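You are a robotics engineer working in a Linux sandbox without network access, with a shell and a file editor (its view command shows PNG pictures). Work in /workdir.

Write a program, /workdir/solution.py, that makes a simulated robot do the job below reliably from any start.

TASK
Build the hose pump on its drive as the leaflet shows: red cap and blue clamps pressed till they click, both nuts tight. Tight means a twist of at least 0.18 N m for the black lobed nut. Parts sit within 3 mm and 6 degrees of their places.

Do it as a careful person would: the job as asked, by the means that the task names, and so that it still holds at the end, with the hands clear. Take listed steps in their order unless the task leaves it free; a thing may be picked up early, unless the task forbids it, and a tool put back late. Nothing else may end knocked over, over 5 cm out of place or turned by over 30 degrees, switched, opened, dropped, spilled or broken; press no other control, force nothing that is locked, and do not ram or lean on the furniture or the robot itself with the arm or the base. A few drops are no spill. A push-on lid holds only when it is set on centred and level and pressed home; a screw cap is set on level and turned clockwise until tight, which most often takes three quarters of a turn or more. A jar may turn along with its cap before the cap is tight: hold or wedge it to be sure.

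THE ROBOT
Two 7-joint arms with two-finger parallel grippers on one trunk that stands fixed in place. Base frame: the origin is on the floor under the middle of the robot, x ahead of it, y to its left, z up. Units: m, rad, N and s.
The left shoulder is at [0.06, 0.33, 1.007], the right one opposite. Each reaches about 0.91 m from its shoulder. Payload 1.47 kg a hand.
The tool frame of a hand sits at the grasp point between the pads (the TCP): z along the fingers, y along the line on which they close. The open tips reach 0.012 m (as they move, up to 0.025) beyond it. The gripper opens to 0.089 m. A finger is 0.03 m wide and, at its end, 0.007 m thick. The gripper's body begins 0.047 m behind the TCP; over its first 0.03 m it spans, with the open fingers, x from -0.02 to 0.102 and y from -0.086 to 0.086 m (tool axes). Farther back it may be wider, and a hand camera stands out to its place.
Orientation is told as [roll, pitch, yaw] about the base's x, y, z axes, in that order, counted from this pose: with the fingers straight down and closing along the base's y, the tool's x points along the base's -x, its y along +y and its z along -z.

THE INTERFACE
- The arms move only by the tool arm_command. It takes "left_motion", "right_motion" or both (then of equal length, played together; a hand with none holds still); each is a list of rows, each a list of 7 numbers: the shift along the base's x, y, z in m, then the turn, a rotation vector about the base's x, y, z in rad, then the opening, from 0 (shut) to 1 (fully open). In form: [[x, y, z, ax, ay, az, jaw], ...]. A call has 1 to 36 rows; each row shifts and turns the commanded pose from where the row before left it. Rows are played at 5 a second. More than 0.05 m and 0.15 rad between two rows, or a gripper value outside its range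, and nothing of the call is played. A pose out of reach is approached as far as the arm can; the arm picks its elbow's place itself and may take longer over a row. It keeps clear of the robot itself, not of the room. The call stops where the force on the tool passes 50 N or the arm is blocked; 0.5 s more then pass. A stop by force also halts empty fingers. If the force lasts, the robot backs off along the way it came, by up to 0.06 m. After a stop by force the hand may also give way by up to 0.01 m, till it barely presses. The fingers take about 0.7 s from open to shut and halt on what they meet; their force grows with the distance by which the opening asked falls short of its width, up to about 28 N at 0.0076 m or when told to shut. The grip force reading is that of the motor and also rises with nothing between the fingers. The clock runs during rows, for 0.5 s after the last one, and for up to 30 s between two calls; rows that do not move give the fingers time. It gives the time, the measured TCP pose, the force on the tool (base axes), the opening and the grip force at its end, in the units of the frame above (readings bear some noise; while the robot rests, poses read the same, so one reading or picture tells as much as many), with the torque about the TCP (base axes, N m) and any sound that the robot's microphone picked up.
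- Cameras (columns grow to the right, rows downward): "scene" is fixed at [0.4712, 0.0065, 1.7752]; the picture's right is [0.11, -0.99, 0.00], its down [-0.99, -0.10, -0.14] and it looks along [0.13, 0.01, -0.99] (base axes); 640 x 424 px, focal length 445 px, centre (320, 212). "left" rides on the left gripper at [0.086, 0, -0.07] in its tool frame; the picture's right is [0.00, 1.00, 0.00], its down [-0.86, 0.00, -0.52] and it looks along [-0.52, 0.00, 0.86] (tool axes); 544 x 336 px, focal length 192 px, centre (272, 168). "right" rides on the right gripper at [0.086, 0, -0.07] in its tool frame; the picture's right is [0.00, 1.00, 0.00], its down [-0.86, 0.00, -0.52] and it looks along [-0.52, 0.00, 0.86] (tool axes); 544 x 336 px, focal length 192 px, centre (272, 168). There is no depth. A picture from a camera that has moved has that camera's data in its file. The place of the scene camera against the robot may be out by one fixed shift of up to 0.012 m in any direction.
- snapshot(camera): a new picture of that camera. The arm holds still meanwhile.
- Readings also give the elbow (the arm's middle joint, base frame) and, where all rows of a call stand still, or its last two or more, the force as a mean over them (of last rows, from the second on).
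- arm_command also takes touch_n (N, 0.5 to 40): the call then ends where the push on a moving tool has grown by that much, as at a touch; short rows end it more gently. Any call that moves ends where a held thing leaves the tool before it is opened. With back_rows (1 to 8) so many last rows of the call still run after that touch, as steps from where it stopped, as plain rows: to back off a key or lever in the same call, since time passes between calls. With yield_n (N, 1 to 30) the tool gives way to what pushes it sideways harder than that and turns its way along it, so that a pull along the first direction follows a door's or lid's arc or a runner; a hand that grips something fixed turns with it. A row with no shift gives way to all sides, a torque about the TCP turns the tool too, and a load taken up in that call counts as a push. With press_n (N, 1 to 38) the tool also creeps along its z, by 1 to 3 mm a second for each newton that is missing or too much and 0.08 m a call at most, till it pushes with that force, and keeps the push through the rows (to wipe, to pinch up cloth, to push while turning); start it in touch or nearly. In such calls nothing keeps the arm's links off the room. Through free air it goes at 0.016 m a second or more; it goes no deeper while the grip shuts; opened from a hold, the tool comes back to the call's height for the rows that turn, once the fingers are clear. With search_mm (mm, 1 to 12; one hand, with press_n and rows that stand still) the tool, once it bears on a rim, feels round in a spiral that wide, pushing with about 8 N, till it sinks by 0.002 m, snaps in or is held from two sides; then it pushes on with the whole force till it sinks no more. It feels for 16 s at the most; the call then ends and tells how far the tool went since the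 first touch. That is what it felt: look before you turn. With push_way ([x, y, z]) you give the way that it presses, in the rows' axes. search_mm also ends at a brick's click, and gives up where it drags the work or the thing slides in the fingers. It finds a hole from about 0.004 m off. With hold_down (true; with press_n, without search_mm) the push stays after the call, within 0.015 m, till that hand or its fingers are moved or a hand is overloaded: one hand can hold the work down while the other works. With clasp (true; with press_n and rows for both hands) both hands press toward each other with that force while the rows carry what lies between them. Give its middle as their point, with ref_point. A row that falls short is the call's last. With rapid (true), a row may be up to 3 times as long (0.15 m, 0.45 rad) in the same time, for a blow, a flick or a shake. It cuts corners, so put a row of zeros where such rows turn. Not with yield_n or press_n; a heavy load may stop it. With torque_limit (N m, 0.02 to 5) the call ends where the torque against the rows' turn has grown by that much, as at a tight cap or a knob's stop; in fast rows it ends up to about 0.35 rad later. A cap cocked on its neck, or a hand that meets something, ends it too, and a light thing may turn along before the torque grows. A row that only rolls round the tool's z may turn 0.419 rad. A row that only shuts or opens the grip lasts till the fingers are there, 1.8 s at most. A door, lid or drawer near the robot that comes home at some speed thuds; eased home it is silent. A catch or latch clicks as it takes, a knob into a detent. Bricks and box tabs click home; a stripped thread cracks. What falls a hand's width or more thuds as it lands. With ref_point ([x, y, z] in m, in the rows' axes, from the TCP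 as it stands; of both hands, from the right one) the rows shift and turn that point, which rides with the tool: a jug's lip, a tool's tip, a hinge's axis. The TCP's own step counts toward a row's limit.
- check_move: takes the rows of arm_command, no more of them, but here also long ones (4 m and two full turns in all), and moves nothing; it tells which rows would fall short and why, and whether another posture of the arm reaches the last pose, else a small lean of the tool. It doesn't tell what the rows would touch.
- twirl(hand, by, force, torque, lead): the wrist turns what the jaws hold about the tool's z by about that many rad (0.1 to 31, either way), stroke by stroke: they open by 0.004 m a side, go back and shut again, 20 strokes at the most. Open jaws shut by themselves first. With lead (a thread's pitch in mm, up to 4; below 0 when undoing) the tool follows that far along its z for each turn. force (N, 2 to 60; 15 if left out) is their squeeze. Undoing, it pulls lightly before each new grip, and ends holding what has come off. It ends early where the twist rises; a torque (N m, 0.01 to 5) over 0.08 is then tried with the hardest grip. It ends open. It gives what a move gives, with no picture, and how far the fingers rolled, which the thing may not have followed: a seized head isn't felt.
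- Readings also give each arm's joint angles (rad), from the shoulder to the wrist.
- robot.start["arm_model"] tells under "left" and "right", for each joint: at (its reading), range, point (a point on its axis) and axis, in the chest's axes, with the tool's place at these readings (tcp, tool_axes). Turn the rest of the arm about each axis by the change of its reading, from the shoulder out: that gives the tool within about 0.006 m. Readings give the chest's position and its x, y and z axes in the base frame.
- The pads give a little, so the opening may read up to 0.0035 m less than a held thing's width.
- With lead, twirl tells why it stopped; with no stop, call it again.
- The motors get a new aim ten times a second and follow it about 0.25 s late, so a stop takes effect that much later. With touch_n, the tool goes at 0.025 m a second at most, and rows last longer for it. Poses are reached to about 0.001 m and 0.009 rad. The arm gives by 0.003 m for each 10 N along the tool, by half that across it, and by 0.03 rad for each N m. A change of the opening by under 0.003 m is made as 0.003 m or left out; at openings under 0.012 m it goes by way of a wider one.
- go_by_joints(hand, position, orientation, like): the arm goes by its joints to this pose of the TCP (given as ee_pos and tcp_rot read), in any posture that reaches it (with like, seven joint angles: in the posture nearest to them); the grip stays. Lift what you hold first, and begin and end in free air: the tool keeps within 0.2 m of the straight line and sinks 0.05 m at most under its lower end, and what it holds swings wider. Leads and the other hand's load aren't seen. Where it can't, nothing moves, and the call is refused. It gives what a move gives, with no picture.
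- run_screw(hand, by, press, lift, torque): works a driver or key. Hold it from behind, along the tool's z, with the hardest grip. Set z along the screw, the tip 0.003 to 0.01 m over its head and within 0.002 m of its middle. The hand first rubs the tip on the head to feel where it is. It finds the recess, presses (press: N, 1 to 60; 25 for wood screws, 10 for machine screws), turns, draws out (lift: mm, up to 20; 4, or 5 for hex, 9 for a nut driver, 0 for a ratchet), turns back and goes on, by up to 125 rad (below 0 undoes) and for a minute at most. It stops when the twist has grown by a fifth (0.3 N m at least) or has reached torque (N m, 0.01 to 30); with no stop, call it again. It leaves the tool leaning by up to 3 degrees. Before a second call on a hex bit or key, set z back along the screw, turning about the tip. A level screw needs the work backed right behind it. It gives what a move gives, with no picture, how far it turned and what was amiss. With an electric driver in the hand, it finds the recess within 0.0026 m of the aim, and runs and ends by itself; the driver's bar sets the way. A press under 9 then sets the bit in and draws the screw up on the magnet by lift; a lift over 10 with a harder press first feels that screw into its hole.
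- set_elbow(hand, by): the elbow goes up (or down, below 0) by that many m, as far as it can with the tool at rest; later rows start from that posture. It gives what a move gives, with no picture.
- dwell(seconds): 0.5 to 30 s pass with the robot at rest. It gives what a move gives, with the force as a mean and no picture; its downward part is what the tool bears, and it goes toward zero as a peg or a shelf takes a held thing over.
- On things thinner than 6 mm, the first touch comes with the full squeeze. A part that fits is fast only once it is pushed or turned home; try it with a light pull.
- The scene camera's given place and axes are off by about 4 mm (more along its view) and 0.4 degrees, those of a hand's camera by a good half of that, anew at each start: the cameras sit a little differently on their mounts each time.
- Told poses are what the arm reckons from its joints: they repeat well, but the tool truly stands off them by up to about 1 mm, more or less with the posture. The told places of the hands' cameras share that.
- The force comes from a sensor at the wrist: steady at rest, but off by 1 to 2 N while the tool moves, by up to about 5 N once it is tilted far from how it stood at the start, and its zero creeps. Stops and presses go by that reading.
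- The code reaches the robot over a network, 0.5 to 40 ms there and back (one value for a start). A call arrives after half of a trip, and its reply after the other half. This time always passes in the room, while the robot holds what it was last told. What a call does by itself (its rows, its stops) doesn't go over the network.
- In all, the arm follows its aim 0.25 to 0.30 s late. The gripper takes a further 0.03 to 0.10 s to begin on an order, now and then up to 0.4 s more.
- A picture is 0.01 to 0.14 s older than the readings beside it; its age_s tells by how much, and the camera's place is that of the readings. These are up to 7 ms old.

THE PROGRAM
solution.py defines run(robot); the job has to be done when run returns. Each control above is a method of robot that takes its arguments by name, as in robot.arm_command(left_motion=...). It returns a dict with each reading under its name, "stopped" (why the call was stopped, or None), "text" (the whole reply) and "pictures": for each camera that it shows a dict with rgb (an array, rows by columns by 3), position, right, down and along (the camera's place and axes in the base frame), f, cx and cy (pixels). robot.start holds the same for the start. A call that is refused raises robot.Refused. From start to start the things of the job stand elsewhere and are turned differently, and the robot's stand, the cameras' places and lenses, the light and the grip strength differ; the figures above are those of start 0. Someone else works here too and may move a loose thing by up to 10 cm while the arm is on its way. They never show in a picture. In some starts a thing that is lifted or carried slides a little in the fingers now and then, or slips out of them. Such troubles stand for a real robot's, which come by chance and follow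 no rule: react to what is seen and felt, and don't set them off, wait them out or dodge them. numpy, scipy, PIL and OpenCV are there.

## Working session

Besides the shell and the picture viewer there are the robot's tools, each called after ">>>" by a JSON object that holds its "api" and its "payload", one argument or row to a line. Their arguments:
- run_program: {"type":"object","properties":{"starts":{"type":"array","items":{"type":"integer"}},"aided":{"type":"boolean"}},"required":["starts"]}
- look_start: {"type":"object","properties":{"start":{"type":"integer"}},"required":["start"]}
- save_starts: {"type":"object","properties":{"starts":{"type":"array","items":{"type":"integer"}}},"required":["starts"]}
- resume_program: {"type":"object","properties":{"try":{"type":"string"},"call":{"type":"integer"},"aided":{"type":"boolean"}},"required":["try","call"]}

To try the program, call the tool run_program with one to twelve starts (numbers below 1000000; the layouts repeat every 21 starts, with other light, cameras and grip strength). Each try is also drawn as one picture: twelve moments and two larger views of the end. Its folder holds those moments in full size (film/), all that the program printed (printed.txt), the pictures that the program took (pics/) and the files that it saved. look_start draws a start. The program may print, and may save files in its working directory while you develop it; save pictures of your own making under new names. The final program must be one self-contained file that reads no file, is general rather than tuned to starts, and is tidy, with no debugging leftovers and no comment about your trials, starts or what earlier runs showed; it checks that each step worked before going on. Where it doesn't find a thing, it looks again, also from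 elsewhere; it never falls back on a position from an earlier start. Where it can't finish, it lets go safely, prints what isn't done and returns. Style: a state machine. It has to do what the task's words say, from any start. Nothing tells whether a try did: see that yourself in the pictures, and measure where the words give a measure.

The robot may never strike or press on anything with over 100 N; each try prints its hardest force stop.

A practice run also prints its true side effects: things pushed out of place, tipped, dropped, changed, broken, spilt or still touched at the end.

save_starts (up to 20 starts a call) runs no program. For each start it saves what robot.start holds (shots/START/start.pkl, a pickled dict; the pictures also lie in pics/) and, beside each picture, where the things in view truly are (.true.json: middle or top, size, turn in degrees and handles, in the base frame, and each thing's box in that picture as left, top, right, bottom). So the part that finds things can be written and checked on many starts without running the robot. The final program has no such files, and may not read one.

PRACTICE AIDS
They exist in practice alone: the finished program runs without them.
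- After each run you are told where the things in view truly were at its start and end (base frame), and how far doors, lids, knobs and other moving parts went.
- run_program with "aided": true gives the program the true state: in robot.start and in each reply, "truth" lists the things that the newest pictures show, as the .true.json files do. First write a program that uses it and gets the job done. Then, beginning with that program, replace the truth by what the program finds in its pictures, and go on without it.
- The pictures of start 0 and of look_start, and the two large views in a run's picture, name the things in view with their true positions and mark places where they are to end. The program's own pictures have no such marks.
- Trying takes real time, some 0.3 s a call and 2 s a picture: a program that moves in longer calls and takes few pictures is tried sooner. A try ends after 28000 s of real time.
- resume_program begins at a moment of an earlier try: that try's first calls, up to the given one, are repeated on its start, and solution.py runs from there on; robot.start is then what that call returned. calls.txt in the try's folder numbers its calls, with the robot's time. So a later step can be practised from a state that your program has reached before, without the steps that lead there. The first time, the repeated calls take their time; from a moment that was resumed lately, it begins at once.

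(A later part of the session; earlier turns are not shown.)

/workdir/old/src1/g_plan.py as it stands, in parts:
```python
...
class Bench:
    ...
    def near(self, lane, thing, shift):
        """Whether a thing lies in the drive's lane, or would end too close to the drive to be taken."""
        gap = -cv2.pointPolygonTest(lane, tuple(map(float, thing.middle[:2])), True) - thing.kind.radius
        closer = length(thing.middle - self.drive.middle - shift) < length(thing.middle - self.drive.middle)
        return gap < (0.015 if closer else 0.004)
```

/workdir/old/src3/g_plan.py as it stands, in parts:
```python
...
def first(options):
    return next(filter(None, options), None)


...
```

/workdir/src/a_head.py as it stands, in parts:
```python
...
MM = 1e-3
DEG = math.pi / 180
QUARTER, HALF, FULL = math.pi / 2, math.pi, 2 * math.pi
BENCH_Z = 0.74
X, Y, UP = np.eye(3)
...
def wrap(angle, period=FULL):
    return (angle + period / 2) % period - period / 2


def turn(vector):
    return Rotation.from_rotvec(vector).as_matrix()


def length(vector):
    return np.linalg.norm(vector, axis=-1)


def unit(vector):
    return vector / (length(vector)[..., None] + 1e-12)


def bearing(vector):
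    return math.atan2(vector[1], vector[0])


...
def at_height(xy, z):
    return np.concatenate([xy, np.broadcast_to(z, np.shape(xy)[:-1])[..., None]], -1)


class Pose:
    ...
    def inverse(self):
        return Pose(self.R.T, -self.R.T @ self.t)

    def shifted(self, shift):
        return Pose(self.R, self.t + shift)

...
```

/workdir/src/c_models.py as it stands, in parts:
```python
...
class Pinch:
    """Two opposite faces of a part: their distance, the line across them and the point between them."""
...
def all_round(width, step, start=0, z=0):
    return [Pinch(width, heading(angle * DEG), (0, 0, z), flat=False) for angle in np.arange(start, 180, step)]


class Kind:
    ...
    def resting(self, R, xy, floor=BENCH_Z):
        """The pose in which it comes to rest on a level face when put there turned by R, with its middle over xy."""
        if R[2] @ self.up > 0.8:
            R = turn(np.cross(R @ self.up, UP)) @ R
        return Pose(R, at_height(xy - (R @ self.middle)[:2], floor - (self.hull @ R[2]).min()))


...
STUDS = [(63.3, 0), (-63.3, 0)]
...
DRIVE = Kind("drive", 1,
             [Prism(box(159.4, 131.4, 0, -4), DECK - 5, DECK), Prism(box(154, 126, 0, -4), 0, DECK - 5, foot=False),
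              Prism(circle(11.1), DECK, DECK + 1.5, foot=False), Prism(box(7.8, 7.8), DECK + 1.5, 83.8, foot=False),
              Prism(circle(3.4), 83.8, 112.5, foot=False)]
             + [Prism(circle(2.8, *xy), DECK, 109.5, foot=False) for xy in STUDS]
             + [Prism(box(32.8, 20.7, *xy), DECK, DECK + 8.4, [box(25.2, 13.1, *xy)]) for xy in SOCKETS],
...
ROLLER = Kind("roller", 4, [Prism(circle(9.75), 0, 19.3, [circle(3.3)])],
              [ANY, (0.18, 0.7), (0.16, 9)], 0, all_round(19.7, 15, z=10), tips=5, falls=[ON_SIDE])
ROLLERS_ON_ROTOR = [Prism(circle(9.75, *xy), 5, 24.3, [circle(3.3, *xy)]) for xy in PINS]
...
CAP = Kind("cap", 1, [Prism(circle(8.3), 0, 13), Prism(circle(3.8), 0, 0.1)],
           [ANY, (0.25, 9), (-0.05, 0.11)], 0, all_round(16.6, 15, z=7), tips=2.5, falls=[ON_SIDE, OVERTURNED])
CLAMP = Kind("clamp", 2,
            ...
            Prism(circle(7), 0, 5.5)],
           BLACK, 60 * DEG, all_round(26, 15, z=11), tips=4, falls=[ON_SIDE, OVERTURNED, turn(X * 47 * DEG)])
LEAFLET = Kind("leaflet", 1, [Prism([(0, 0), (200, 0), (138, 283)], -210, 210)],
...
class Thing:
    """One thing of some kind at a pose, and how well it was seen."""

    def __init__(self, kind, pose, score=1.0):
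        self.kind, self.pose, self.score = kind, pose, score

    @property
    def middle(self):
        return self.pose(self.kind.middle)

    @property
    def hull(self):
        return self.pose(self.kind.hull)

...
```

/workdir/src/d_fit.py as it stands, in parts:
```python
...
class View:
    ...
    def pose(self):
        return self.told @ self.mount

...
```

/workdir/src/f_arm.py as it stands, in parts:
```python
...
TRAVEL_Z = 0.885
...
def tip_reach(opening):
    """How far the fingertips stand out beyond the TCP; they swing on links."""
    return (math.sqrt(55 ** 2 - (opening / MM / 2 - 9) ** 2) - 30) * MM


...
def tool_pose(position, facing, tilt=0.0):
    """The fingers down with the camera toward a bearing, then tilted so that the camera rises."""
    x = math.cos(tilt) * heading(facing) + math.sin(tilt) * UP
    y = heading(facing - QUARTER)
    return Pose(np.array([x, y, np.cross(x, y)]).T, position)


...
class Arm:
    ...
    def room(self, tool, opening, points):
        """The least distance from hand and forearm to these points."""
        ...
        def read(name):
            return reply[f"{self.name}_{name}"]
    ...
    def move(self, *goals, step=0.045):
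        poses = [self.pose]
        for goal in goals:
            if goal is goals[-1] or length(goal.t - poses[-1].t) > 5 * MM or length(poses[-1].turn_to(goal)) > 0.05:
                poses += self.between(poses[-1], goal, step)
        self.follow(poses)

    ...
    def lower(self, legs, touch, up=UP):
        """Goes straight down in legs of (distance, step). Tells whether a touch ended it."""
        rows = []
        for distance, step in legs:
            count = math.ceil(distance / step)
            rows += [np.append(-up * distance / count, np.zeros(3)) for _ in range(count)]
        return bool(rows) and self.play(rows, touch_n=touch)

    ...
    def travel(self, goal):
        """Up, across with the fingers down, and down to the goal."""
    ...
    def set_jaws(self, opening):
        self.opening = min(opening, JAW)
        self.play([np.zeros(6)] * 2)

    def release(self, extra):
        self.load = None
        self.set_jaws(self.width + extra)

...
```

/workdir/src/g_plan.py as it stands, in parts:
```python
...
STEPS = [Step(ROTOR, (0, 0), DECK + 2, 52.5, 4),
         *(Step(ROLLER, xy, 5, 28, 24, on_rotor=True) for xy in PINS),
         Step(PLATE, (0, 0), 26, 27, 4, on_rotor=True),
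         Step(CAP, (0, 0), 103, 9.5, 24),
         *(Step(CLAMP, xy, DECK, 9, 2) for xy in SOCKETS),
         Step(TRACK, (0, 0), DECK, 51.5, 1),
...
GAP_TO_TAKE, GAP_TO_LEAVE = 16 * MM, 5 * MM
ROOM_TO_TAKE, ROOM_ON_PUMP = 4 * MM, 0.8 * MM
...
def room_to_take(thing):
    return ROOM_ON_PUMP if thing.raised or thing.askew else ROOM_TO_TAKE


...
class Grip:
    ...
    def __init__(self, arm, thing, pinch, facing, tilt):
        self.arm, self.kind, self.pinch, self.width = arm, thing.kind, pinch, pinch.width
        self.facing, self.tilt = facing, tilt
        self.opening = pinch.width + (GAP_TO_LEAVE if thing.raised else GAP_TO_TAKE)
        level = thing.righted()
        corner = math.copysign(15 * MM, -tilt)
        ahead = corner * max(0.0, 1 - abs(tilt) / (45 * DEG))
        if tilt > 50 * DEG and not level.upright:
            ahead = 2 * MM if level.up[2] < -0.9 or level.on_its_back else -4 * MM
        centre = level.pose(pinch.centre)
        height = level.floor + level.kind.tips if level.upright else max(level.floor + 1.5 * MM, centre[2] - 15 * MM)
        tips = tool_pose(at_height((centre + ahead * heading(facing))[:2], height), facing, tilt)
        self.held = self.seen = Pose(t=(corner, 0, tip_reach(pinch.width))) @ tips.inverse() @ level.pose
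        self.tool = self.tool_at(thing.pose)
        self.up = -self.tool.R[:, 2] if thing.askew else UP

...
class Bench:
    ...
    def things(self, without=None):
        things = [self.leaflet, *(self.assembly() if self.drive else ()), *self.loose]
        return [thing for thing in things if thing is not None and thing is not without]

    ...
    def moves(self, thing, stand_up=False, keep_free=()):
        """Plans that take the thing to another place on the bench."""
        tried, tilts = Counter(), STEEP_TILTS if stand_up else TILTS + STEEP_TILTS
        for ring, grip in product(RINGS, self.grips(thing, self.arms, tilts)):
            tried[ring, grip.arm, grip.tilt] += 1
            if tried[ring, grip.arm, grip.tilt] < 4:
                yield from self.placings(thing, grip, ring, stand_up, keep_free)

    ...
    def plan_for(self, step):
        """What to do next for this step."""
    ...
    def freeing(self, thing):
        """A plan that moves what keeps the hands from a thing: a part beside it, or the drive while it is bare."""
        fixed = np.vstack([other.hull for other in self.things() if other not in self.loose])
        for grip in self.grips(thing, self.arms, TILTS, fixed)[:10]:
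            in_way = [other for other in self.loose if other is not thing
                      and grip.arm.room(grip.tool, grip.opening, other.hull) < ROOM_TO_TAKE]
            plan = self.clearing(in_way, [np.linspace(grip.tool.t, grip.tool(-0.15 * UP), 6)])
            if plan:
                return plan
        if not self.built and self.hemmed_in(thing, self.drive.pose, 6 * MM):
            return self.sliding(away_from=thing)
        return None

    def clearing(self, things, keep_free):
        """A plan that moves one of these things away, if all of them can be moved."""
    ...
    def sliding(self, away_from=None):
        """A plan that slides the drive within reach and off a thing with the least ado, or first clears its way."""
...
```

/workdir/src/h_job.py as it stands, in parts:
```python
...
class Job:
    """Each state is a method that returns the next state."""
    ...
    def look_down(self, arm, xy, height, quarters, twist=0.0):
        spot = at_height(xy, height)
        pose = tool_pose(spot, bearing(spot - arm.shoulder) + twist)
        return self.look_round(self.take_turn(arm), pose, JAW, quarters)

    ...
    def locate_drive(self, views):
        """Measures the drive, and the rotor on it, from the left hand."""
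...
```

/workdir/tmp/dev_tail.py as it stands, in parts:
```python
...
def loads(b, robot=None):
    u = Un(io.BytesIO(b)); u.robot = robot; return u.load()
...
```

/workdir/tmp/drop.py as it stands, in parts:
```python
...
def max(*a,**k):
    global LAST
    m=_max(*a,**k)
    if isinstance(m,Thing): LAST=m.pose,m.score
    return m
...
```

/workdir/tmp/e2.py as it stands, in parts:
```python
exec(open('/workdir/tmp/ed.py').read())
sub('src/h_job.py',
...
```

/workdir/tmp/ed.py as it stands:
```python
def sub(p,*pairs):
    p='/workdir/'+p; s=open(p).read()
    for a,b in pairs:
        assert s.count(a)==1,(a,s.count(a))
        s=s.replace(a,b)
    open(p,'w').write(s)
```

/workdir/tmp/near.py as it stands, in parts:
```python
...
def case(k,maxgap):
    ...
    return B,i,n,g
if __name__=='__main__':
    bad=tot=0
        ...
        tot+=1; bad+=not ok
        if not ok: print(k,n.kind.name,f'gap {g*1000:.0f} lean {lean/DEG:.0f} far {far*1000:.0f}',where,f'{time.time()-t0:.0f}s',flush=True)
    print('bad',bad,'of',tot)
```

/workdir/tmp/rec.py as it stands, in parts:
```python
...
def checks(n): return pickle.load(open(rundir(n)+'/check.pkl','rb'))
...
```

```bash
cd /workdir; grep -H -B1 -i "slipped" runs/*/printed.txt runs/*/log.txt 2>/dev/null | grep -v "^--" | cut -c1-230 | head -90
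```

```text
runs/019_start13/printed.txt-   [48] 98s l 36 {} p=[747.6  76.2 834. ] F=[ 1.4  0.5 -0.1] Tz=-0.04 w=0.0 stopped in row 19 (left hand): the held thing left the tool; the commanded pose is now the measured one
runs/019_start13/printed.txt:Setback: the part slipped out of the fingers.
runs/019_start16/printed.txt-   [37] 79s l 25 {} p=[627.2  41.7 832.3] F=[ 0.2  0.3 -0.2] Tz=0.00 w=0.0 stopped in row 19 (left hand): the held thing left the tool; the commanded pose is now the measured one
runs/019_start16/printed.txt:Setback: the part slipped out of the fingers.
runs/020_start1/printed.txt-   [57] 118s r 15 {} p=[666.1 -54.4 915.5] F=[-0.2 -0.2  0.1] Tz=0.00 w=0.0 stopped in row 6 (right hand): the held thing left the tool; the commanded pose is now the measured one
runs/020_start1/printed.txt:Setback: the part slipped out of the fingers.
runs/020_start1/printed.txt-   [113] 239s l 29 {} p=[605.4 -61.5 922.3] F=[ 0.1 -0.7  0. ] Tz=0.02 w=0.0 heard: thud, thud | stopped in row 20 (left hand): the held thing left the tool; the commanded pose is now the measured one
runs/020_start1/printed.txt:Setback: the part slipped out of the fingers.
runs/021_start103/printed.txt:Setback: the part slipped out of the fingers. / Setback: no way is found to fetch the nut. / Setback: the nut did not go into its seat. / Not done: nut
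runs/022_start117/printed.txt:Setback: the part slipped out of the fingers. / Setback: the part slipped out of the fingers.
runs/023_start201/printed.txt-Setback: the fingers missed the clamp.
runs/023_start201/printed.txt:Setback: the part slipped out of the fingers.
runs/023_start203/printed.txt-Setback: the fingers missed the roller.
runs/023_start203/printed.txt:Setback: the part slipped out of the fingers.
runs/023_start204/printed.txt:Setback: the part slipped out of the fingers.
runs/023_start211/printed.txt:Setback: the part slipped out of the fingers.
runs/027_start201/printed.txt:Setback: the part slipped out of the fingers.
runs/027_start203/printed.txt:Setback: the cover did not go into its seat. / Setback: the cover did not go into its seat. / Setback: the cover did not go into its seat. / Setback: the cover did not go into its seat. / Setback: the
runs/033_start210/printed.txt:Setback: dropped for the test. / Setback: dropped for the test. / Setback: dropped for the test. / Setback: the part slipped out of the fingers. / Setback: dropped for the test. / Setback: dropped for
runs/034_start213/printed.txt:Setback: the part slipped out of the fingers.
runs/034_start217/printed.txt:Setback: the part slipped out of the fingers.
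runs/034_start220/printed.txt:Setback: the plate did not go into its seat. / Setback: the plate did not go into its seat. / Setback: the part slipped out of the fingers. / Setback: the plate did not go into its seat. / Setback: th
runs/035_start226/printed.txt-Setback: the fingers missed the rotor.
runs/035_start226/printed.txt:Setback: the part slipped out of the fingers.
runs/035_start228/printed.txt:Setback: the part slipped out of the fingers.
runs/035_start230/printed.txt:Setback: the part slipped out of the fingers.
runs/035_start234/printed.txt:Setback: the part slipped out of the fingers.
runs/035_start234/printed.txt:Setback: the part slipped out of the fingers.
runs/035_start234/printed.txt:Setback: the part slipped out of the fingers.
runs/036_start235/printed.txt:Setback: the part slipped out of the fingers.
runs/036_start238/printed.txt:Setback: the part slipped out of the fingers.
runs/036_start239/printed.txt:Setback: the part slipped out of the fingers.
runs/036_start239/printed.txt:Setback: the part slipped out of the fingers.
runs/036_start244/printed.txt-Setback: the left arm was stopped: out of reach.
runs/036_start244/printed.txt:Setback: the part slipped out of the fingers.
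runs/036_start245/printed.txt-Setback: the fingers missed the cap.
runs/036_start245/printed.txt:Setback: the part slipped out of the fingers.
runs/041_start230/printed.txt:Setback: the part slipped out of the fingers. / Setback: no way is found to fetch the rotor. / Setback: no way is found to fetch the rotor. / Setback: no way is found to fetch the rotor. / Setback: no
runs/041_start231/printed.txt:Setback: let go clamp A44. / Setback: let go clamp A35. / Setback: let go track B25. / Setback: the part slipped out of the fingers.
runs/041_start232/printed.txt:Setback: the part slipped out of the fingers. / Setback: the part slipped out of the fingers. / Setback: let go plate A13. / Setback: let go clamp A6. / Setback: let go nut B0. / Setback: no way is fo
runs/041_start236/printed.txt:Setback: the part slipped out of the fingers. / Setback: the part slipped out of the fingers. / Setback: no way is found to fetch the roller. / Setback: no way is found to fetch the roller. / Not done
runs/042_start223/printed.txt:Setback: let go rotor B44. / Setback: the left arm was stopped: out of reach. / Setback: the part slipped out of the fingers. / Setback: let go track C51. / Setback: no way is found to fetch the track
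runs/043_start246/printed.txt:Setback: the part slipped out of the fingers.
runs/043_start248/printed.txt:Setback: the part slipped out of the fingers.
runs/043_start249/printed.txt:Setback: the part slipped out of the fingers.
runs/043_start250/printed.txt-Setback: the fingers missed the roller.
runs/043_start250/printed.txt:Setback: the part slipped out of the fingers.
runs/043_start253/printed.txt:Setback: the part slipped out of the fingers.
runs/043_start254/printed.txt:Setback: the part slipped out of the fingers.
runs/043_start257/printed.txt:Setback: the part slipped out of the fingers.
runs/046_start248/printed.txt:Setback: the part slipped out of the fingers. / Setback: the part slipped out of the fingers.
runs/047_start204/printed.txt:Setback: the part slipped out of the fingers. / Setback: let go rotor 25. / Setback: no way is found to fetch the rotor.
runs/051_start259/printed.txt:Setback: the part slipped out of the fingers.
runs/051_start259/printed.txt:Setback: the part slipped out of the fingers.
runs/051_start260/printed.txt:Setback: the part slipped out of the fingers.
runs/053_start213/printed.txt:the part slipped out of the fingers. / no way is found to fetch the nut.
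runs/053_start220/printed.txt:the part slipped out of the fingers.
runs/021_start103/log.txt-   [410] 804s l twirl {'hand': 'left', 'by': -31.0, 'force': 15, 'torque': 0.4, 'lead': -1.0} p=[720.  209.  873.5] F=[0.1 0.1 0.1] Tz=0.00 w=0.0 fingers rolled: 0.0 | strokes: 0 | stopped: the jaws are s
runs/021_start103/log.txt:Setback: the part slipped out of the fingers.
runs/022_start117/log.txt-   [343] 606s r 20 {} p=[ 667.4 -101.8  797.7] F=[-0.3 -0.2  0. ] Tz=0.02 w=0.0 stopped in row 12 (right hand): the held thing left the tool; the commanded pose is now the measured one
runs/022_start117/log.txt:Setback: the part slipped out of the fingers.
runs/022_start117/log.txt-   [438] 944s l 27 {} p=[607.2 -45.1 790.7] F=[ 0.6 -0.1 -0.8] Tz=-0.03 w=0.0 stopped in row 14 (left hand): the held thing left the tool; the commanded pose is now the measured one
runs/022_start117/log.txt:Setback: the part slipped out of the fingers.
runs/027_start201/log.txt-   [372] 660s r 20 {} p=[ 776.9 -124.1  798.3] F=[ 0.2  0.1 -0.6] Tz=0.01 w=0.0 stopped in row 6 (right hand): the held thing left the tool; the commanded pose is now the measured one
runs/027_start201/log.txt:Setback: the part slipped out of the fingers.
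runs/027_start203/log.txt-      hold SLID [-1.19  0.12  4.75] [ 0.29 -1.64 -0.78] TRUE[5.8 0.4 7.5] tilt 3
runs/027_start203/log.txt:Setback: the part slipped out of the fingers.
runs/027_start203/log.txt-   [729] 1634s l 24 {} p=[692.7 159.6 845.5] F=[ 0.1 -0.6 -0.2] Tz=0.00 w=0.0 stopped in row 16 (left hand): the held thing left the tool; the commanded pose is now the measured one
runs/027_start203/log.txt:Setback: the part slipped out of the fingers.
runs/033_start210/log.txt-   [193] 432s l 29 {} p=[600.3 415.1 797.8] F=[ 0.4 -0.1  0.1] Tz=0.06 w=0.0 stopped in row 11 (left hand): the held thing left the tool; the commanded pose is now the measured one
runs/033_start210/log.txt:Setback: the part slipped out of the fingers.
runs/033_start210/log.txt-   [392] 850s l 36 {} p=[568.4 566.6 786.9] F=[ 0.1 -0.4 -0.1] Tz=0.01 w=0.0 stopped in row 7 (left hand): the held thing left the tool; the commanded pose is now the measured one
runs/033_start210/log.txt:Setback: the part slipped out of the fingers.
runs/034_start213/log.txt-   [360] 679s l 22 {} p=[631.8 123.1 902.8] F=[1.  0.1 0.4] Tz=0.00 w=0.0 stopped in row 12 (left hand): the held thing left the tool; the commanded pose is now the measured one
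runs/034_start213/log.txt:Setback: the part slipped out of the fingers.
runs/034_start217/log.txt-   [205] 383s l 22 {} p=[630.9 287.3 848.6] F=[-0.2  0.   0. ] Tz=0.00 w=0.0 stopped in row 10 (left hand): the held thing left the tool; the commanded pose is now the measured one
runs/034_start217/log.txt:Setback: the part slipped out of the fingers.
runs/034_start220/log.txt-   [211] 429s l 29 {} p=[610.3 539.  792.4] F=[ 0.8 -0.1  0.1] Tz=0.00 w=0.0 stopped in row 6 (left hand): the held thing left the tool; the commanded pose is now the measured one
runs/034_start220/log.txt:Setback: the part slipped out of the fingers.
runs/034_start220/log.txt-   [646] 1346s r 13 {} p=[636.6 -35.7 793.3] F=[-0.5  0.2  1.9] Tz=0.01 w=0.0 stopped in row 11 (right hand): the held thing left the tool; the commanded pose is now the measured one
runs/034_start220/log.txt:Setback: the part slipped out of the fingers.
runs/041_start230/log.txt-   [50] 104s l 3 {} p=[636.6  96.2 890.1] F=[ 0.   0.2 -0.3] Tz=-0.02 w=0.0 stopped in row 3 (left hand): the held thing left the tool; the commanded pose is now the measured one
runs/041_start230/log.txt:Setback: the part slipped out of the fingers.
runs/041_start231/log.txt-   [689] 1386s r 36 {} p=[758.7 -10.2 936. ] F=[-0.2 -0.9 -0.9] Tz=0.07 w=0.0 heard: thud | stopped in row 12 (right hand): the held thing left the tool; the commanded pose is now the measured one
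runs/041_start231/log.txt:Setback: the part slipped out of the fingers.
runs/041_start232/log.txt-   [38] 86s l 21 {} p=[579.1 -47.8 793.4] F=[-0.7 -0.4 -0.4] Tz=0.05 w=0.0 stopped in row 20 (left hand): the held thing left the tool; the commanded pose is now the measured one
runs/041_start232/log.txt:Setback: the part slipped out of the fingers.
runs/041_start232/log.txt-   [225] 455s l 29 {} p=[747.3 419.3 818.8] F=[ 0.1 -0.8  0. ] Tz=0.00 w=0.0 stopped in row 7 (left hand): the held thing left the tool; the commanded pose is now the measured one
runs/041_start232/log.txt:Setback: the part slipped out of the fingers.
runs/041_start236/log.txt-   [181] 373s l 22 {} p=[615.8 -16.8 882.8] F=[0.7 0.3 0.2] Tz=0.01 w=0.0 stopped in row 11 (left hand): the held thing left the tool; the commanded pose is now the measured one
```

```bash
cd /workdir; cat tmp/ed.py; cat > tmp/e1.py <<'E'
exec(open('/workdir/tmp/ed.py').read())
sub('/workdir/src/c_models.py',
 ('''    """One thing of some kind at a pose, and how well it was seen."""

    def __init__(self, kind, pose, score=1.0):
        self.kind, self.pose, self.score = kind, pose, score
''','''    """One thing of some kind at a pose, how well it was seen, and whether it has to be taken with little room."""

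    def __init__(self, kind, pose, score=1.0):
        self.kind, self.pose, self.score, self.cramped = kind, pose, score, False
'''))
sub('/workdir/src/g_plan.py',
 ("return ROOM_ON_PUMP if thing.raised or thing.askew else ROOM_TO_TAKE","return ROOM_ON_PUMP if thing.cramped or thing.raised or thing.askew else ROOM_TO_TAKE"),
 ("(GAP_TO_LEAVE if thing.raised else GAP_TO_TAKE)","(GAP_TO_LEAVE if thing.cramped or thing.raised else GAP_TO_TAKE)"),
 ('''            return self.sliding(away_from=thing)
        return None
''','''            return self.sliding(away_from=thing)
        thing.cramped = True
        return first(self.moves(thing))
'''))
E
python tmp/e1.py; cat > tmp/near2.py <<'E'
exec(open('/workdir/tmp/near.py').read().split("if __name__")[0])
class Pk(pickle.Pickler):
    def persistent_id(s,o):
        if isinstance(o,Kind): return ('kind',o.name)
        if isinstance(o,Step): return ('step',STEPS.index(o))
        if isinstance(o,Arm): return None
        if isinstance(o,type) and o.__name__=='R': return ('robot',)
def solve(B,i,n):
    last=max(j for j,s in enumerate(STEPS) if s.kind is n.kind); trail=[]
    for step in STEPS[i:last+1]:
        for it in range(12):
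            p=B.plan_for(step)
            if p is None: return False,trail
            if p.seat is not None: B.loose.remove(p.thing); B.built[step]=step.seats[p.seat]; break
            if p.thing is B.drive: B.drive.pose=p.goal; trail.append('drive'); continue
            trail.append(f"{p.thing.kind.name[:3]}{'!' if getattr(p.thing,'cramped',0) else ''}{p.grip.arm.name[0]}{p.grip.tilt/DEG:.0f}")
            B.loose[B.loose.index(p.thing)]=Thing(p.thing.kind,p.thing.kind.resting(p.goal.R,p.goal(p.thing.kind.middle)[:2]))
        else: return False,trail
    return True,trail
if __name__=='__main__':
    bad=tot=0
    for k in range(int(sys.argv[1]),int(sys.argv[2])):
        f=f'/workdir/tmp/near/{k}.pkl'
        if not os.path.exists(f):
            c=case(k,0.03)
            if not c: continue
            for a in c[0].arms: a.robot=None
            Pk(open(f,'wb')).dump(c)
        B,i,n,g=loads(open(f,'rb').read())
        for t in B.things(): t.cramped=False
        where=np.round(B.drive.pose.inverse()(n.middle)*1000); far=length((n.middle-B.left.shoulder)[:2]); lean=n.lean; t0=time.time()
        ok,trail=solve(B,i,n); tot+=1; bad+=not ok
        if not ok or len(sys.argv)>3: print(k,ok,n.kind.name,f'gap {g*1000:.0f} lean {lean/DEG:.0f} far {far*1000:.0f}',where,f'{time.time()-t0:.0f}s',*trail,flush=True)
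    print('bad',bad,'of',tot)
E
mkdir -p tmp/near; sed -i '1s/^/import os\n/' tmp/near2.py; head -12 tmp/lib.py; cat > tmp/nr.sh <<'E'
cd /workdir; (for a in 0 60; do timeout 560 python tmp/near2.py $a $((a+60)) $1 > tmp/nr_$a.txt 2>&1 & done; wait); cat tmp/nr_0.txt tmp/nr_60.txt
E
bash tmp/nr.sh
```

```text
def sub(p,*pairs):
    p='/workdir/'+p; s=open(p).read()
    for a,b in pairs:
        assert s.count(a)==1,(a,s.count(a))
        s=s.replace(a,b)
    open(p,'w').write(s)
import pickle, sys, json, glob, time
from PIL import Image
for _f in sorted(glob.glob('/workdir/src/[a-z]_*.py')): exec(compile(open(_f).read(),_f,'exec'))
np.set_printoptions(precision=4,suppress=True,linewidth=160)
def grid(ims,cols,out='/workdir/tmp/v.png'):
    ims=list(ims)
    while len(ims)%cols: ims.append(np.zeros_like(ims[0]))
    Image.fromarray(np.vstack([np.hstack(ims[i:i+cols]) for i in range(0,len(ims),cols)])).save(out)
def told_of(p): return Pose(Rotation.from_matrix(np.array([p["right"], p["down"], p["along"]], float).T).as_matrix(), p["position"])
def overlay(view,items,size=500,pad=1.25,text=None,others=(),focus=None):
    uvs=[]
    for shape,pose in items:
4 False clamp gap 16 lean 0 far 547 [-43. -93.  16.] 0s
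5 False clamp gap 16 lean 90 far 735 [-9. 92. 12.] 0s
7 False nut gap 1 lean 47 far 703 [89.  6. 11.] 0s
8 False clamp gap 16 lean 0 far 722 [-106.   46.   16.] 0s
11 False roller gap 5 lean 0 far 691 [-91. -42.  10.] 1s
13 False nut gap 7 lean 90 far 702 [93. 14. 11.] 0s
14 False roller gap 22 lean 90 far 699 [-112.  -28.    9.] 0s rolr10
15 False nut gap 24 lean 180 far 722 [47. 95.  8.] 0s
18 False nut gap 19 lean 47 far 529 [108.  45.  11.] 0s
19 False clamp gap 2 lean 0 far 543 [-46.  74.  16.] 1s clar0 clal52
21 False roller gap 17 lean 90 far 707 [-52.  88.   9.] 0s rolr10
22 False clamp gap 4 lean 90 far 706 [-25. -89.   6.] 0s
25 False cap gap 10 lean 0 far 668 [ 95. -24.   7.] 1s
26 False nut gap 23 lean 180 far 751 [-13.  94.   8.] 0s
27 False roller gap 2 lean 0 far 704 [ 89. -21.  10.] 2s rolr30 rolr0
28 False clamp gap 5 lean 90 far 611 [-20. -84.  12.] 0s clal20 clar52
32 False nut gap 4 lean 180 far 724 [-93. -36.   8.] 1s nutr0
33 False nut gap 10 lean 90 far 618 [-15. -91.  11.] 0s nutr0
35 False roller gap 7 lean 0 far 703 [46. 76. 10.] 1s rolr0
37 False roller gap 18 lean 90 far 545 [72. 87.  9.] 0s
39 False nut gap 10 lean 47 far 621 [37. 83. 11.] 0s
40 False clamp gap 4 lean 0 far 599 [ 65. -80.  16.] 1s clar0 clal52
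41 False clamp gap 18 lean 90 far 732 [-100.   54.   12.] 0s clar0 clar52
42 False roller gap 19 lean 90 far 578 [108.  16.   9.] 0s
43 False cap gap 17 lean 90 far 590 [-17.  85.   8.] 0s
46 False cap gap 3 lean 90 far 653 [-88.   1.   8.] 0s
47 False roller gap 16 lean 90 far 648 [ 21. -94.   9.] 1s rolr30 rolr0
49 False roller gap 24 lean 90 far 732 [-115.  -14.    9.] 0s roll30
50 False nut gap 10 lean 47 far 726 [101.  -7.  11.] 0s
53 False clamp gap 1 lean 90 far 696 [90. 53.  6.] 0s
54 False roller gap 12 lean 90 far 588 [103.  -6.   9.] 0s rolr10
55 False nut gap 10 lean 90 far 709 [50. 81. 11.] 0s
56 False roller gap 1 lean 0 far 677 [ 20. -78.  10.] 1s
57 False roller gap 16 lean 90 far 599 [ 36. -96.   9.] 0s
bad 34 of 60
61 False roller gap 22 lean 90 far 701 [-112.  -48.    9.] 0s
62 False cap gap 3 lean 90 far 672 [ 83. -76.   8.] 0s
65 False roller gap 23 lean 90 far 554 [  -6. -101.    9.] 1s rolr0 rolr10
68 False cap gap 23 lean 90 far 707 [-110.  -39.    8.] 0s
70 False clamp gap 12 lean 90 far 734 [ 67. -96.   6.] 0s clal0 clar52
72 False nut gap 1 lean 180 far 624 [ 22. -81.   8.] 1s
73 False nut gap 2 lean 90 far 583 [-47. -78.  11.] 0s nutr0
75 False clamp gap 18 lean 90 far 510 [ -49. -104.    6.] 0s clal0 clal52
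78 False clamp gap 11 lean 90 far 735 [-104.   69.    6.] 0s
80 False nut gap 18 lean 47 far 758 [101.  77.  11.] 0s
87 False clamp gap 15 lean 180 far 724 [101. -82.  16.] 0s clar52
88 False cap gap 14 lean 90 far 718 [-93.  75.   8.] 0s
90 False clamp gap 10 lean 180 far 729 [100. -19.  16.] 0s clal0 clar52
98 False roller gap 3 lean 90 far 693 [-93. -47.   9.] 0s
100 False clamp gap 10 lean 0 far 730 [-1. 81. 16.] 0s
102 False roller gap 10 lean 0 far 623 [ 97. -27.  10.] 1s
104 False clamp gap 6 lean 0 far 674 [-92.  53.  16.] 0s
105 False roller gap 3 lean 0 far 663 [ 90. -26.  10.] 2s rolr10
106 False cap gap 17 lean 90 far 579 [ 51. -92.   8.] 0s
113 False roller gap 1 lean 90 far 691 [86. 53.  9.] 0s rolr0
114 False roller gap 5 lean 90 far 614 [-92.  61.   9.] 0s rolr10
115 False clamp gap 6 lean 0 far 541 [ 20. -85.  16.] 0s clal0 clal52
117 False roller gap 17 lean 90 far 512 [107.  -4.   9.] 0s
118 False roller gap 8 lean 90 far 694 [-94. -53.   9.] 0s
119 False roller gap 13 lean 90 far 666 [84. 84.  9.] 0s
bad 25 of 60Traceback (most recent call last):
  File "/workdir/tmp/e1.py", line 2, in <module>
    sub('/workdir/src/c_models.py',
    ~~~^^^^^^^^^^^^^^^^^^^^^^^^^^^^
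     ('''    """One thing of some kind at a pose, and how well it was seen."""
     ^^^^^^^^^^^^^^^^^^^^^^^^^^^^^^^^^^^^^^^^^^^^^^^^^^^^^^^^^^^^^^^^^^^^^^^^^
    ...<6 lines>...
            self.kind, self.pose, self.score, self.cramped = kind, pose, score, False
            ^^^^^^^^^^^^^^^^^^^^^^^^^^^^^^^^^^^^^^^^^^^^^^^^^^^^^^^^^^^^^^^^^^^^^^^^^
    '''))
    ^^^^^
  File "<string>", line 2, in sub
FileNotFoundError: [Errno 2] No such file or directory: '/workdir//workdir/src/c_models.py'
```

```bash
cd /workdir; sed -i "s#'/workdir/src/#'src/#" tmp/e1.py; python tmp/e1.py && bash tmp/nr.sh | grep bad
cat > tmp/e2.py <<'E'
exec(open('/workdir/tmp/ed.py').read())
sub('src/c_models.py',
 ("all_round(19.7, 15, z=10), tips=5","all_round(19.7, 15, z=10) + [Pinch(19.3, UP, (0, 0, 9.65))], tips=5"),
 ("all_round(16.6, 15, z=7), tips=2.5","all_round(16.6, 15, z=7) + [Pinch(13, UP, (0, 0, 6.5))], tips=2.5"),
 ("all_round(26, 15, z=11), tips=4","all_round(26, 15, z=11) + [Pinch(16.3, UP, (0, 0, 8.15))], tips=4"))
E
python tmp/e2.py && bash tmp/nr.sh
```

```text
bad 28 of 60
bad 22 of 60
5 False clamp gap 16 lean 90 far 735 [-9. 92. 12.] 0s
7 False nut gap 1 lean 47 far 703 [89.  6. 11.] 0s
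8 False clamp gap 16 lean 0 far 722 [-106.   46.   16.] 0s
11 False roller gap 5 lean 0 far 691 [-91. -42.  10.] 1s
13 False nut gap 7 lean 90 far 702 [93. 14. 11.] 0s
15 False nut gap 24 lean 180 far 722 [47. 95.  8.] 1s
18 False nut gap 19 lean 47 far 529 [108.  45.  11.] 0s
22 False clamp gap 4 lean 90 far 706 [-25. -89.   6.] 0s
26 False nut gap 23 lean 180 far 751 [-13.  94.   8.] 1s
27 False roller gap 2 lean 0 far 704 [ 89. -21.  10.] 2s rolr30 rolr0
32 False nut gap 4 lean 180 far 724 [-93. -36.   8.] 1s nutr0
35 False roller gap 7 lean 0 far 703 [46. 76. 10.] 1s rolr0
40 False clamp gap 4 lean 0 far 599 [ 65. -80.  16.] 1s clar0 clal52
41 False clamp gap 18 lean 90 far 732 [-100.   54.   12.] 0s clar0 clar52
46 False cap gap 3 lean 90 far 653 [-88.   1.   8.] 0s
49 False roller gap 24 lean 90 far 732 [-115.  -14.    9.] 0s roll30
50 False nut gap 10 lean 47 far 726 [101.  -7.  11.] 0s
53 False clamp gap 1 lean 90 far 696 [90. 53.  6.] 0s
55 False nut gap 10 lean 90 far 709 [50. 81. 11.] 0s
56 False roller gap 1 lean 0 far 677 [ 20. -78.  10.] 1s
bad 20 of 60
61 False roller gap 22 lean 90 far 701 [-112.  -48.    9.] 0s
62 False cap gap 3 lean 90 far 672 [ 83. -76.   8.] 0s
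68 False cap gap 23 lean 90 far 707 [-110.  -39.    8.] 0s
70 False clamp gap 12 lean 90 far 734 [ 67. -96.   6.] 0s clal0 clar52
72 False nut gap 1 lean 180 far 624 [ 22. -81.   8.] 1s
75 False clamp gap 18 lean 90 far 510 [ -49. -104.    6.] 0s clal0 clal52
78 False clamp gap 11 lean 90 far 735 [-104.   69.    6.] 0s
80 False nut gap 18 lean 47 far 758 [101.  77.  11.] 0s
88 False cap gap 14 lean 90 far 718 [-93.  75.   8.] 0s
90 False clamp gap 10 lean 180 far 729 [100. -19.  16.] 0s clal0 clar52
98 False roller gap 3 lean 90 far 693 [-93. -47.   9.] 0s
100 False clamp gap 10 lean 0 far 730 [-1. 81. 16.] 0s
104 False clamp gap 6 lean 0 far 674 [-92.  53.  16.] 0s
105 False roller gap 3 lean 0 far 663 [ 90. -26.  10.] 2s rolr10
113 False roller gap 1 lean 90 far 691 [86. 53.  9.] 0s rolr0
115 False clamp gap 6 lean 0 far 541 [ 20. -85.  16.] 1s clal0 clal52
118 False roller gap 8 lean 90 far 694 [-94. -53.   9.] 0s
bad 17 of 60
```

```bash
cd /workdir; cat > tmp/x8.py <<'E'
TK={'pump drive':DRIVE}
def tdrive(rob):
    rob.snapshot(camera='left'); return [(t['centre'],t.get('turn'),t['tilt']) for t in rob.truth if t['name']=='pump drive']
def experiment(self):
    b,arm,rob=self.bench,self.left,self.robot
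    for tips,way,lift in [(64,0,1),(64,1,0),(64,-1,0),(64,2,0),(103,0,0),(103,1,0),(103,2,0)]:
        self.locate_drive(self.look_down(arm,b.drive.pose.t[:2],TRAVEL_Z+0.03,1))
        studs=b.drive.pose(at_height(np.array(STUDS)*MM,0.)); stud=min(studs,key=lambda s:length(s-arm.shoulder)); out=unit(stud-b.drive.pose.t)
        facing=min((b.drive.pose.yaw+k*QUARTER for k in range(4)),key=lambda f:abs(wrap(f-bearing(stud-arm.shoulder))))
        tool=tool_pose(at_height(stud[:2],BENCH_Z+tips*MM+tip_reach(5.6*MM)),facing)
        arm.opening=22*MM; arm.travel(tool.shifted(UP*0.05)); arm.lower([(0.05,4*MM)],touch=6); arm.set_jaws(0)
        print('tips',tips,'way',way,'width',arm.width,'facing-out',round(wrap(facing-bearing(out))/DEG),tdrive(rob))
        if lift:
            for k in range(4):
                arm.move(arm.pose.shifted(UP*2*MM),step=1*MM); r=rob.dwell(seconds=0.5); print('   lift',r['left_contact_force'],tdrive(rob))
            arm.lower([(0.012,1*MM)],touch=14)
            arm.release(GAP_TO_TAKE); arm.move(tool); arm.set_jaws(0)
        d=turn(UP*way*QUARTER)@out; p=b.drive.pose
        for k in range(2):
            try: arm.move(arm.pose.shifted(d*0.022),step=5*MM)
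            except Setback as e: print(e)
            r=rob.dwell(seconds=0.5); print('   F',r['left_contact_force'],'w',arm.width,tdrive(rob))
        arm.release(GAP_TO_TAKE); arm.move(arm.pose.shifted(UP*0.06),step=0.02)
        self.locate_drive(self.look_down(arm,b.drive.pose.t[:2],TRAVEL_Z+0.03,1))
        local=p.inverse()(stud); m=p.R.T@(b.drive.pose(local)-stud)
        print('   stud',local*1000,'asked',p.R.T@d*44,'moved',m*1000,'turn',wrap(b.drive.pose.yaw-p.yaw)/DEG)
    raise SystemExit
Job.choose=experiment
E
python - <<'E'
exec(open('/workdir/tmp/rec.py').read())
C=checks((53,219))
for k,(n,name,b) in enumerate(C):
    if name=='choose':
        j=loads(b); print(k,n,j.step and j.step.kind.name,len(j.bench.loose),end=' | ')
E
```

```text
5 9 rotor 13 | 10 23 rotor 13 | 16 46 roller 12 | 26 67 roller 12 | 30 85 roller 12 | 36 110 roller 11 | 46 132 roller 11 | 52 155 roller 10 | 62 177 roller 10 | 66 194 roller 10 | 72 218 roller 9 | 82 244 roller 9 | 86 260 roller 9 | 92 283 plate 8 | 98 307 cap 7 | 108 330 cap 7 | 110 337 cap 7 | 112 345 cap 7 | 116 361 cap 7 | 120 379 cap 7 | 127 410 clamp 6 | 137 432 clamp 6 | 141 446 clamp 6 | 145 466 clamp 6 | 152 497 clamp 5 | 162 521 clamp 5 | 166 543 clamp 5 | 173 573 track 4 | 179 596 cover 3 | 183 612 cover 3 | 189 636 nut 2 | 199 658 nut 2 | 203 674 nut 2 | 211 702 nut 1 | 213 710 nut 1 | 223 737 nut 1 | 227 754 nut 1 | 231 770 nut 1 | 235 789 nut 1 | 243 817 None 0 | 
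```

```bash
cd /workdir; sed -i 's/^Job.choose=experiment/experiment.__name__="choose"; Job.choose=experiment/' tmp/x8.py; sed -i 's/self.kind, self.pose, self.score, self.cramped = kind, pose, score, False/self.kind, self.pose, self.score = kind, pose, score/; s/^    """One thing of some kind at a pose, how well it was seen, and whether it has to be taken with little room."""/&\n\n    cramped = False/' src/c_models.py; python tmp/build.py --extra tmp/x8.py --resume 53:219 92
```

```text
try 053_start219 call 283 choose
2114 lines
```

>>> {"api": "resume_program", "payload": {
  "try": "053_start219",
  "call": 283,
  "aided": true
}}

```text
start 219: the program ran to its end; ended at 840 s after 156 calls; force stops 0; side effects: none; picture: runs/054_start219/film.png
truly, at the start (base frame, m): pump drive middle [0.672, 0.1, 0.796], turned 179.0 degrees; cream pump track middle [0.77, 0.325, 0.758], turned -68.0 degrees; black pump rotor middle [0.591, 0.26, 0.756], turned -153.0 degrees; orange roller middle [0.539, 0.056, 0.75], turned -117.0 degrees; orange roller middle [0.638, -0.08, 0.75], turned -74.0 degrees; orange roller middle [0.562, -0.165, 0.75], turned 41.0 degrees; orange roller middle [0.835, 0.202, 0.75], turned -131.0 degrees; silver rotor plate middle [0.647, 0.474, 0.749], turned 68.0 degrees; clear pump cover middle [0.742, -0.296, 0.754], turned -115.0 degrees; blue tube clamp middle [0.558, -0.219, 0.746], turned 73.0 degrees; black lobed nut middle [0.553, -0.105, 0.748], turned 167.0 degrees; blue tube clamp middle [0.66, 0.002, 0.746], turned 88.0 degrees; black lobed nut middle [0.636, -0.148, 0.748], turned -113.0 degrees; red rotor cap middle [0.742, -0.068, 0.747], turned -146.0 degrees
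truly, at the end (base frame, m): pump drive middle [0.611, 0.115, 0.796], turned -166.0 degrees; cream pump track middle [0.77, 0.325, 0.758], turned -68.0 degrees; black pump rotor middle [0.612, 0.111, 0.816], turned -75.0 degrees; orange roller middle [0.587, 0.125, 0.815], turned -56.0 degrees; orange roller middle [0.637, 0.097, 0.815], turned -36.0 degrees; orange roller middle [0.597, 0.086, 0.815], turned 169.0 degrees; orange roller middle [0.626, 0.136, 0.815], turned -10.0 degrees; silver rotor plate middle [0.647, 0.474, 0.749], turned 68.0 degrees; clear pump cover middle [0.742, -0.296, 0.754], turned -115.0 degrees; blue tube clamp middle [0.558, -0.219, 0.746], turned 73.0 degrees; black lobed nut middle [0.553, -0.105, 0.748], turned 167.0 degrees; blue tube clamp middle [0.66, 0.002, 0.746], turned 88.0 degrees; black lobed nut middle [0.636, -0.148, 0.748], turned -113.0 degrees; red rotor cap middle [0.742, -0.068, 0.747], turned -146.0 degrees; pump leaflet middle [0.984, 0.093, 0.873], turned -95.0 degrees

calls 439 sim 839.9 real 321
```

```bash
cd /workdir; cp tmp/final_051.py solution.py; grep -v "go_by\|dwell\|^   \[" runs/054_start219/log.txt | cut -c1-200
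```

```text
tips 64 way 0 width 0.0061 facing-out -180 [([0.646, 0.132, 0.796], None, 0)]
   lift [1.0, -0.5, -5.4] [([0.646, 0.132, 0.796], None, 0)]
   lift [2.6, -1.3, -9.2] [([0.646, 0.132, 0.796], None, 0)]
   lift [4.1, -1.6, -12.3] [([0.646, 0.132, 0.796], None, 0)]
   lift [5.0, -0.4, -14.7] [([0.645, 0.133, 0.797], None, 0)]
   F [12.0, -0.2, 0.5] w 0.0061 [([0.629, 0.133, 0.796], None, 0)]
   F [12.1, 0.6, 0.2] w 0.0061 [([0.608, 0.133, 0.796], None, 0)]
   stud [63.3  0.  -0. ] asked [44.  0. -0.] moved [38.26 -1.52  0.  ] turn -1.7546884247583
tips 64 way 1 width 0.0061 facing-out -180 [([0.608, 0.133, 0.796], None, 0)]
   F [-4.4, 13.1, 4.7] w 0.0061 [([0.606, 0.126, 0.796], None, 0)]
   F [-2.2, 12.3, 3.9] w 0.0061 [([0.604, 0.113, 0.796], None, 0)]
   stud [63.3  0.   0. ] asked [ 0. 44. -0.] moved [ 0.73 35.61  0.  ] turn 13.965870823720154
tips 64 way -1 width 0.0061 facing-out -180 [([0.603, 0.113, 0.796], None, 0)]
   F [-1.6, -9.9, 0.4] w 0.0061 [([0.598, 0.12, 0.796], None, 0)]
   F [-3.5, -9.7, 0.1] w 0.0061 [([0.594, 0.132, 0.796], None, 0)]
   stud [63.3  0.   0. ] asked [  0. -44.  -0.] moved [  5.08 -37.36   0.  ] turn -15.181551091706355
tips 64 way 2 width 0.0061 facing-out -180 [([0.594, 0.132, 0.796], None, 0)]
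   F [-13.9, 0.9, 4.7] w 0.0061 [([0.605, 0.129, 0.796], None, 0)]
   F [-12.9, 0.1, 4.1] w 0.0061 [([0.627, 0.128, 0.796], None, 0)]
   stud [63.3  0.   0. ] asked [-44.  -0.   0.] moved [-33.57   3.26   0.  ] turn 2.258841237814612
tips 103 way 0 width 0.0057 facing-out -180 [([0.627, 0.128, 0.796], None, 0)]
   F [11.4, -0.1, 0.4] w 0.0057 [([0.61, 0.129, 0.796], None, 0)]
   F [12.7, -0.1, 0.1] w 0.0057 [([0.59, 0.13, 0.796], None, 0)]
   stud [63.3  0.   0. ] asked [44. -0. -0.] moved [36.57 -0.61  0.  ] turn -0.39958302251751854
tips 103 way 1 width 0.0057 facing-out -180 [([0.59, 0.13, 0.796], None, 0)]
   F [-4.9, 11.7, 4.1] w 0.0057 [([0.588, 0.122, 0.796], None, 0)]
   F [-5.5, 10.0, 2.3] w 0.0053 [([0.584, 0.109, 0.796], None, 0)]
   stud [63.3  0.   0. ] asked [ 0. 44.  0.] moved [ 1.75 37.72  0.  ] turn 15.208467148389454
tips 103 way 2 width 0.0057 facing-out -180 [([0.584, 0.11, 0.796], None, 0)]
   F [-11.0, -4.2, 1.0] w 0.0057 [([0.592, 0.11, 0.796], None, 0)]
   F [-12.8, -3.5, 1.8] w 0.0057 [([0.611, 0.115, 0.796], None, 0)]
   stud [63.3  0.   0. ] asked [-44.   0.   0.] moved [-28.48   3.68  -0.  ] turn 2.410241078710575
```

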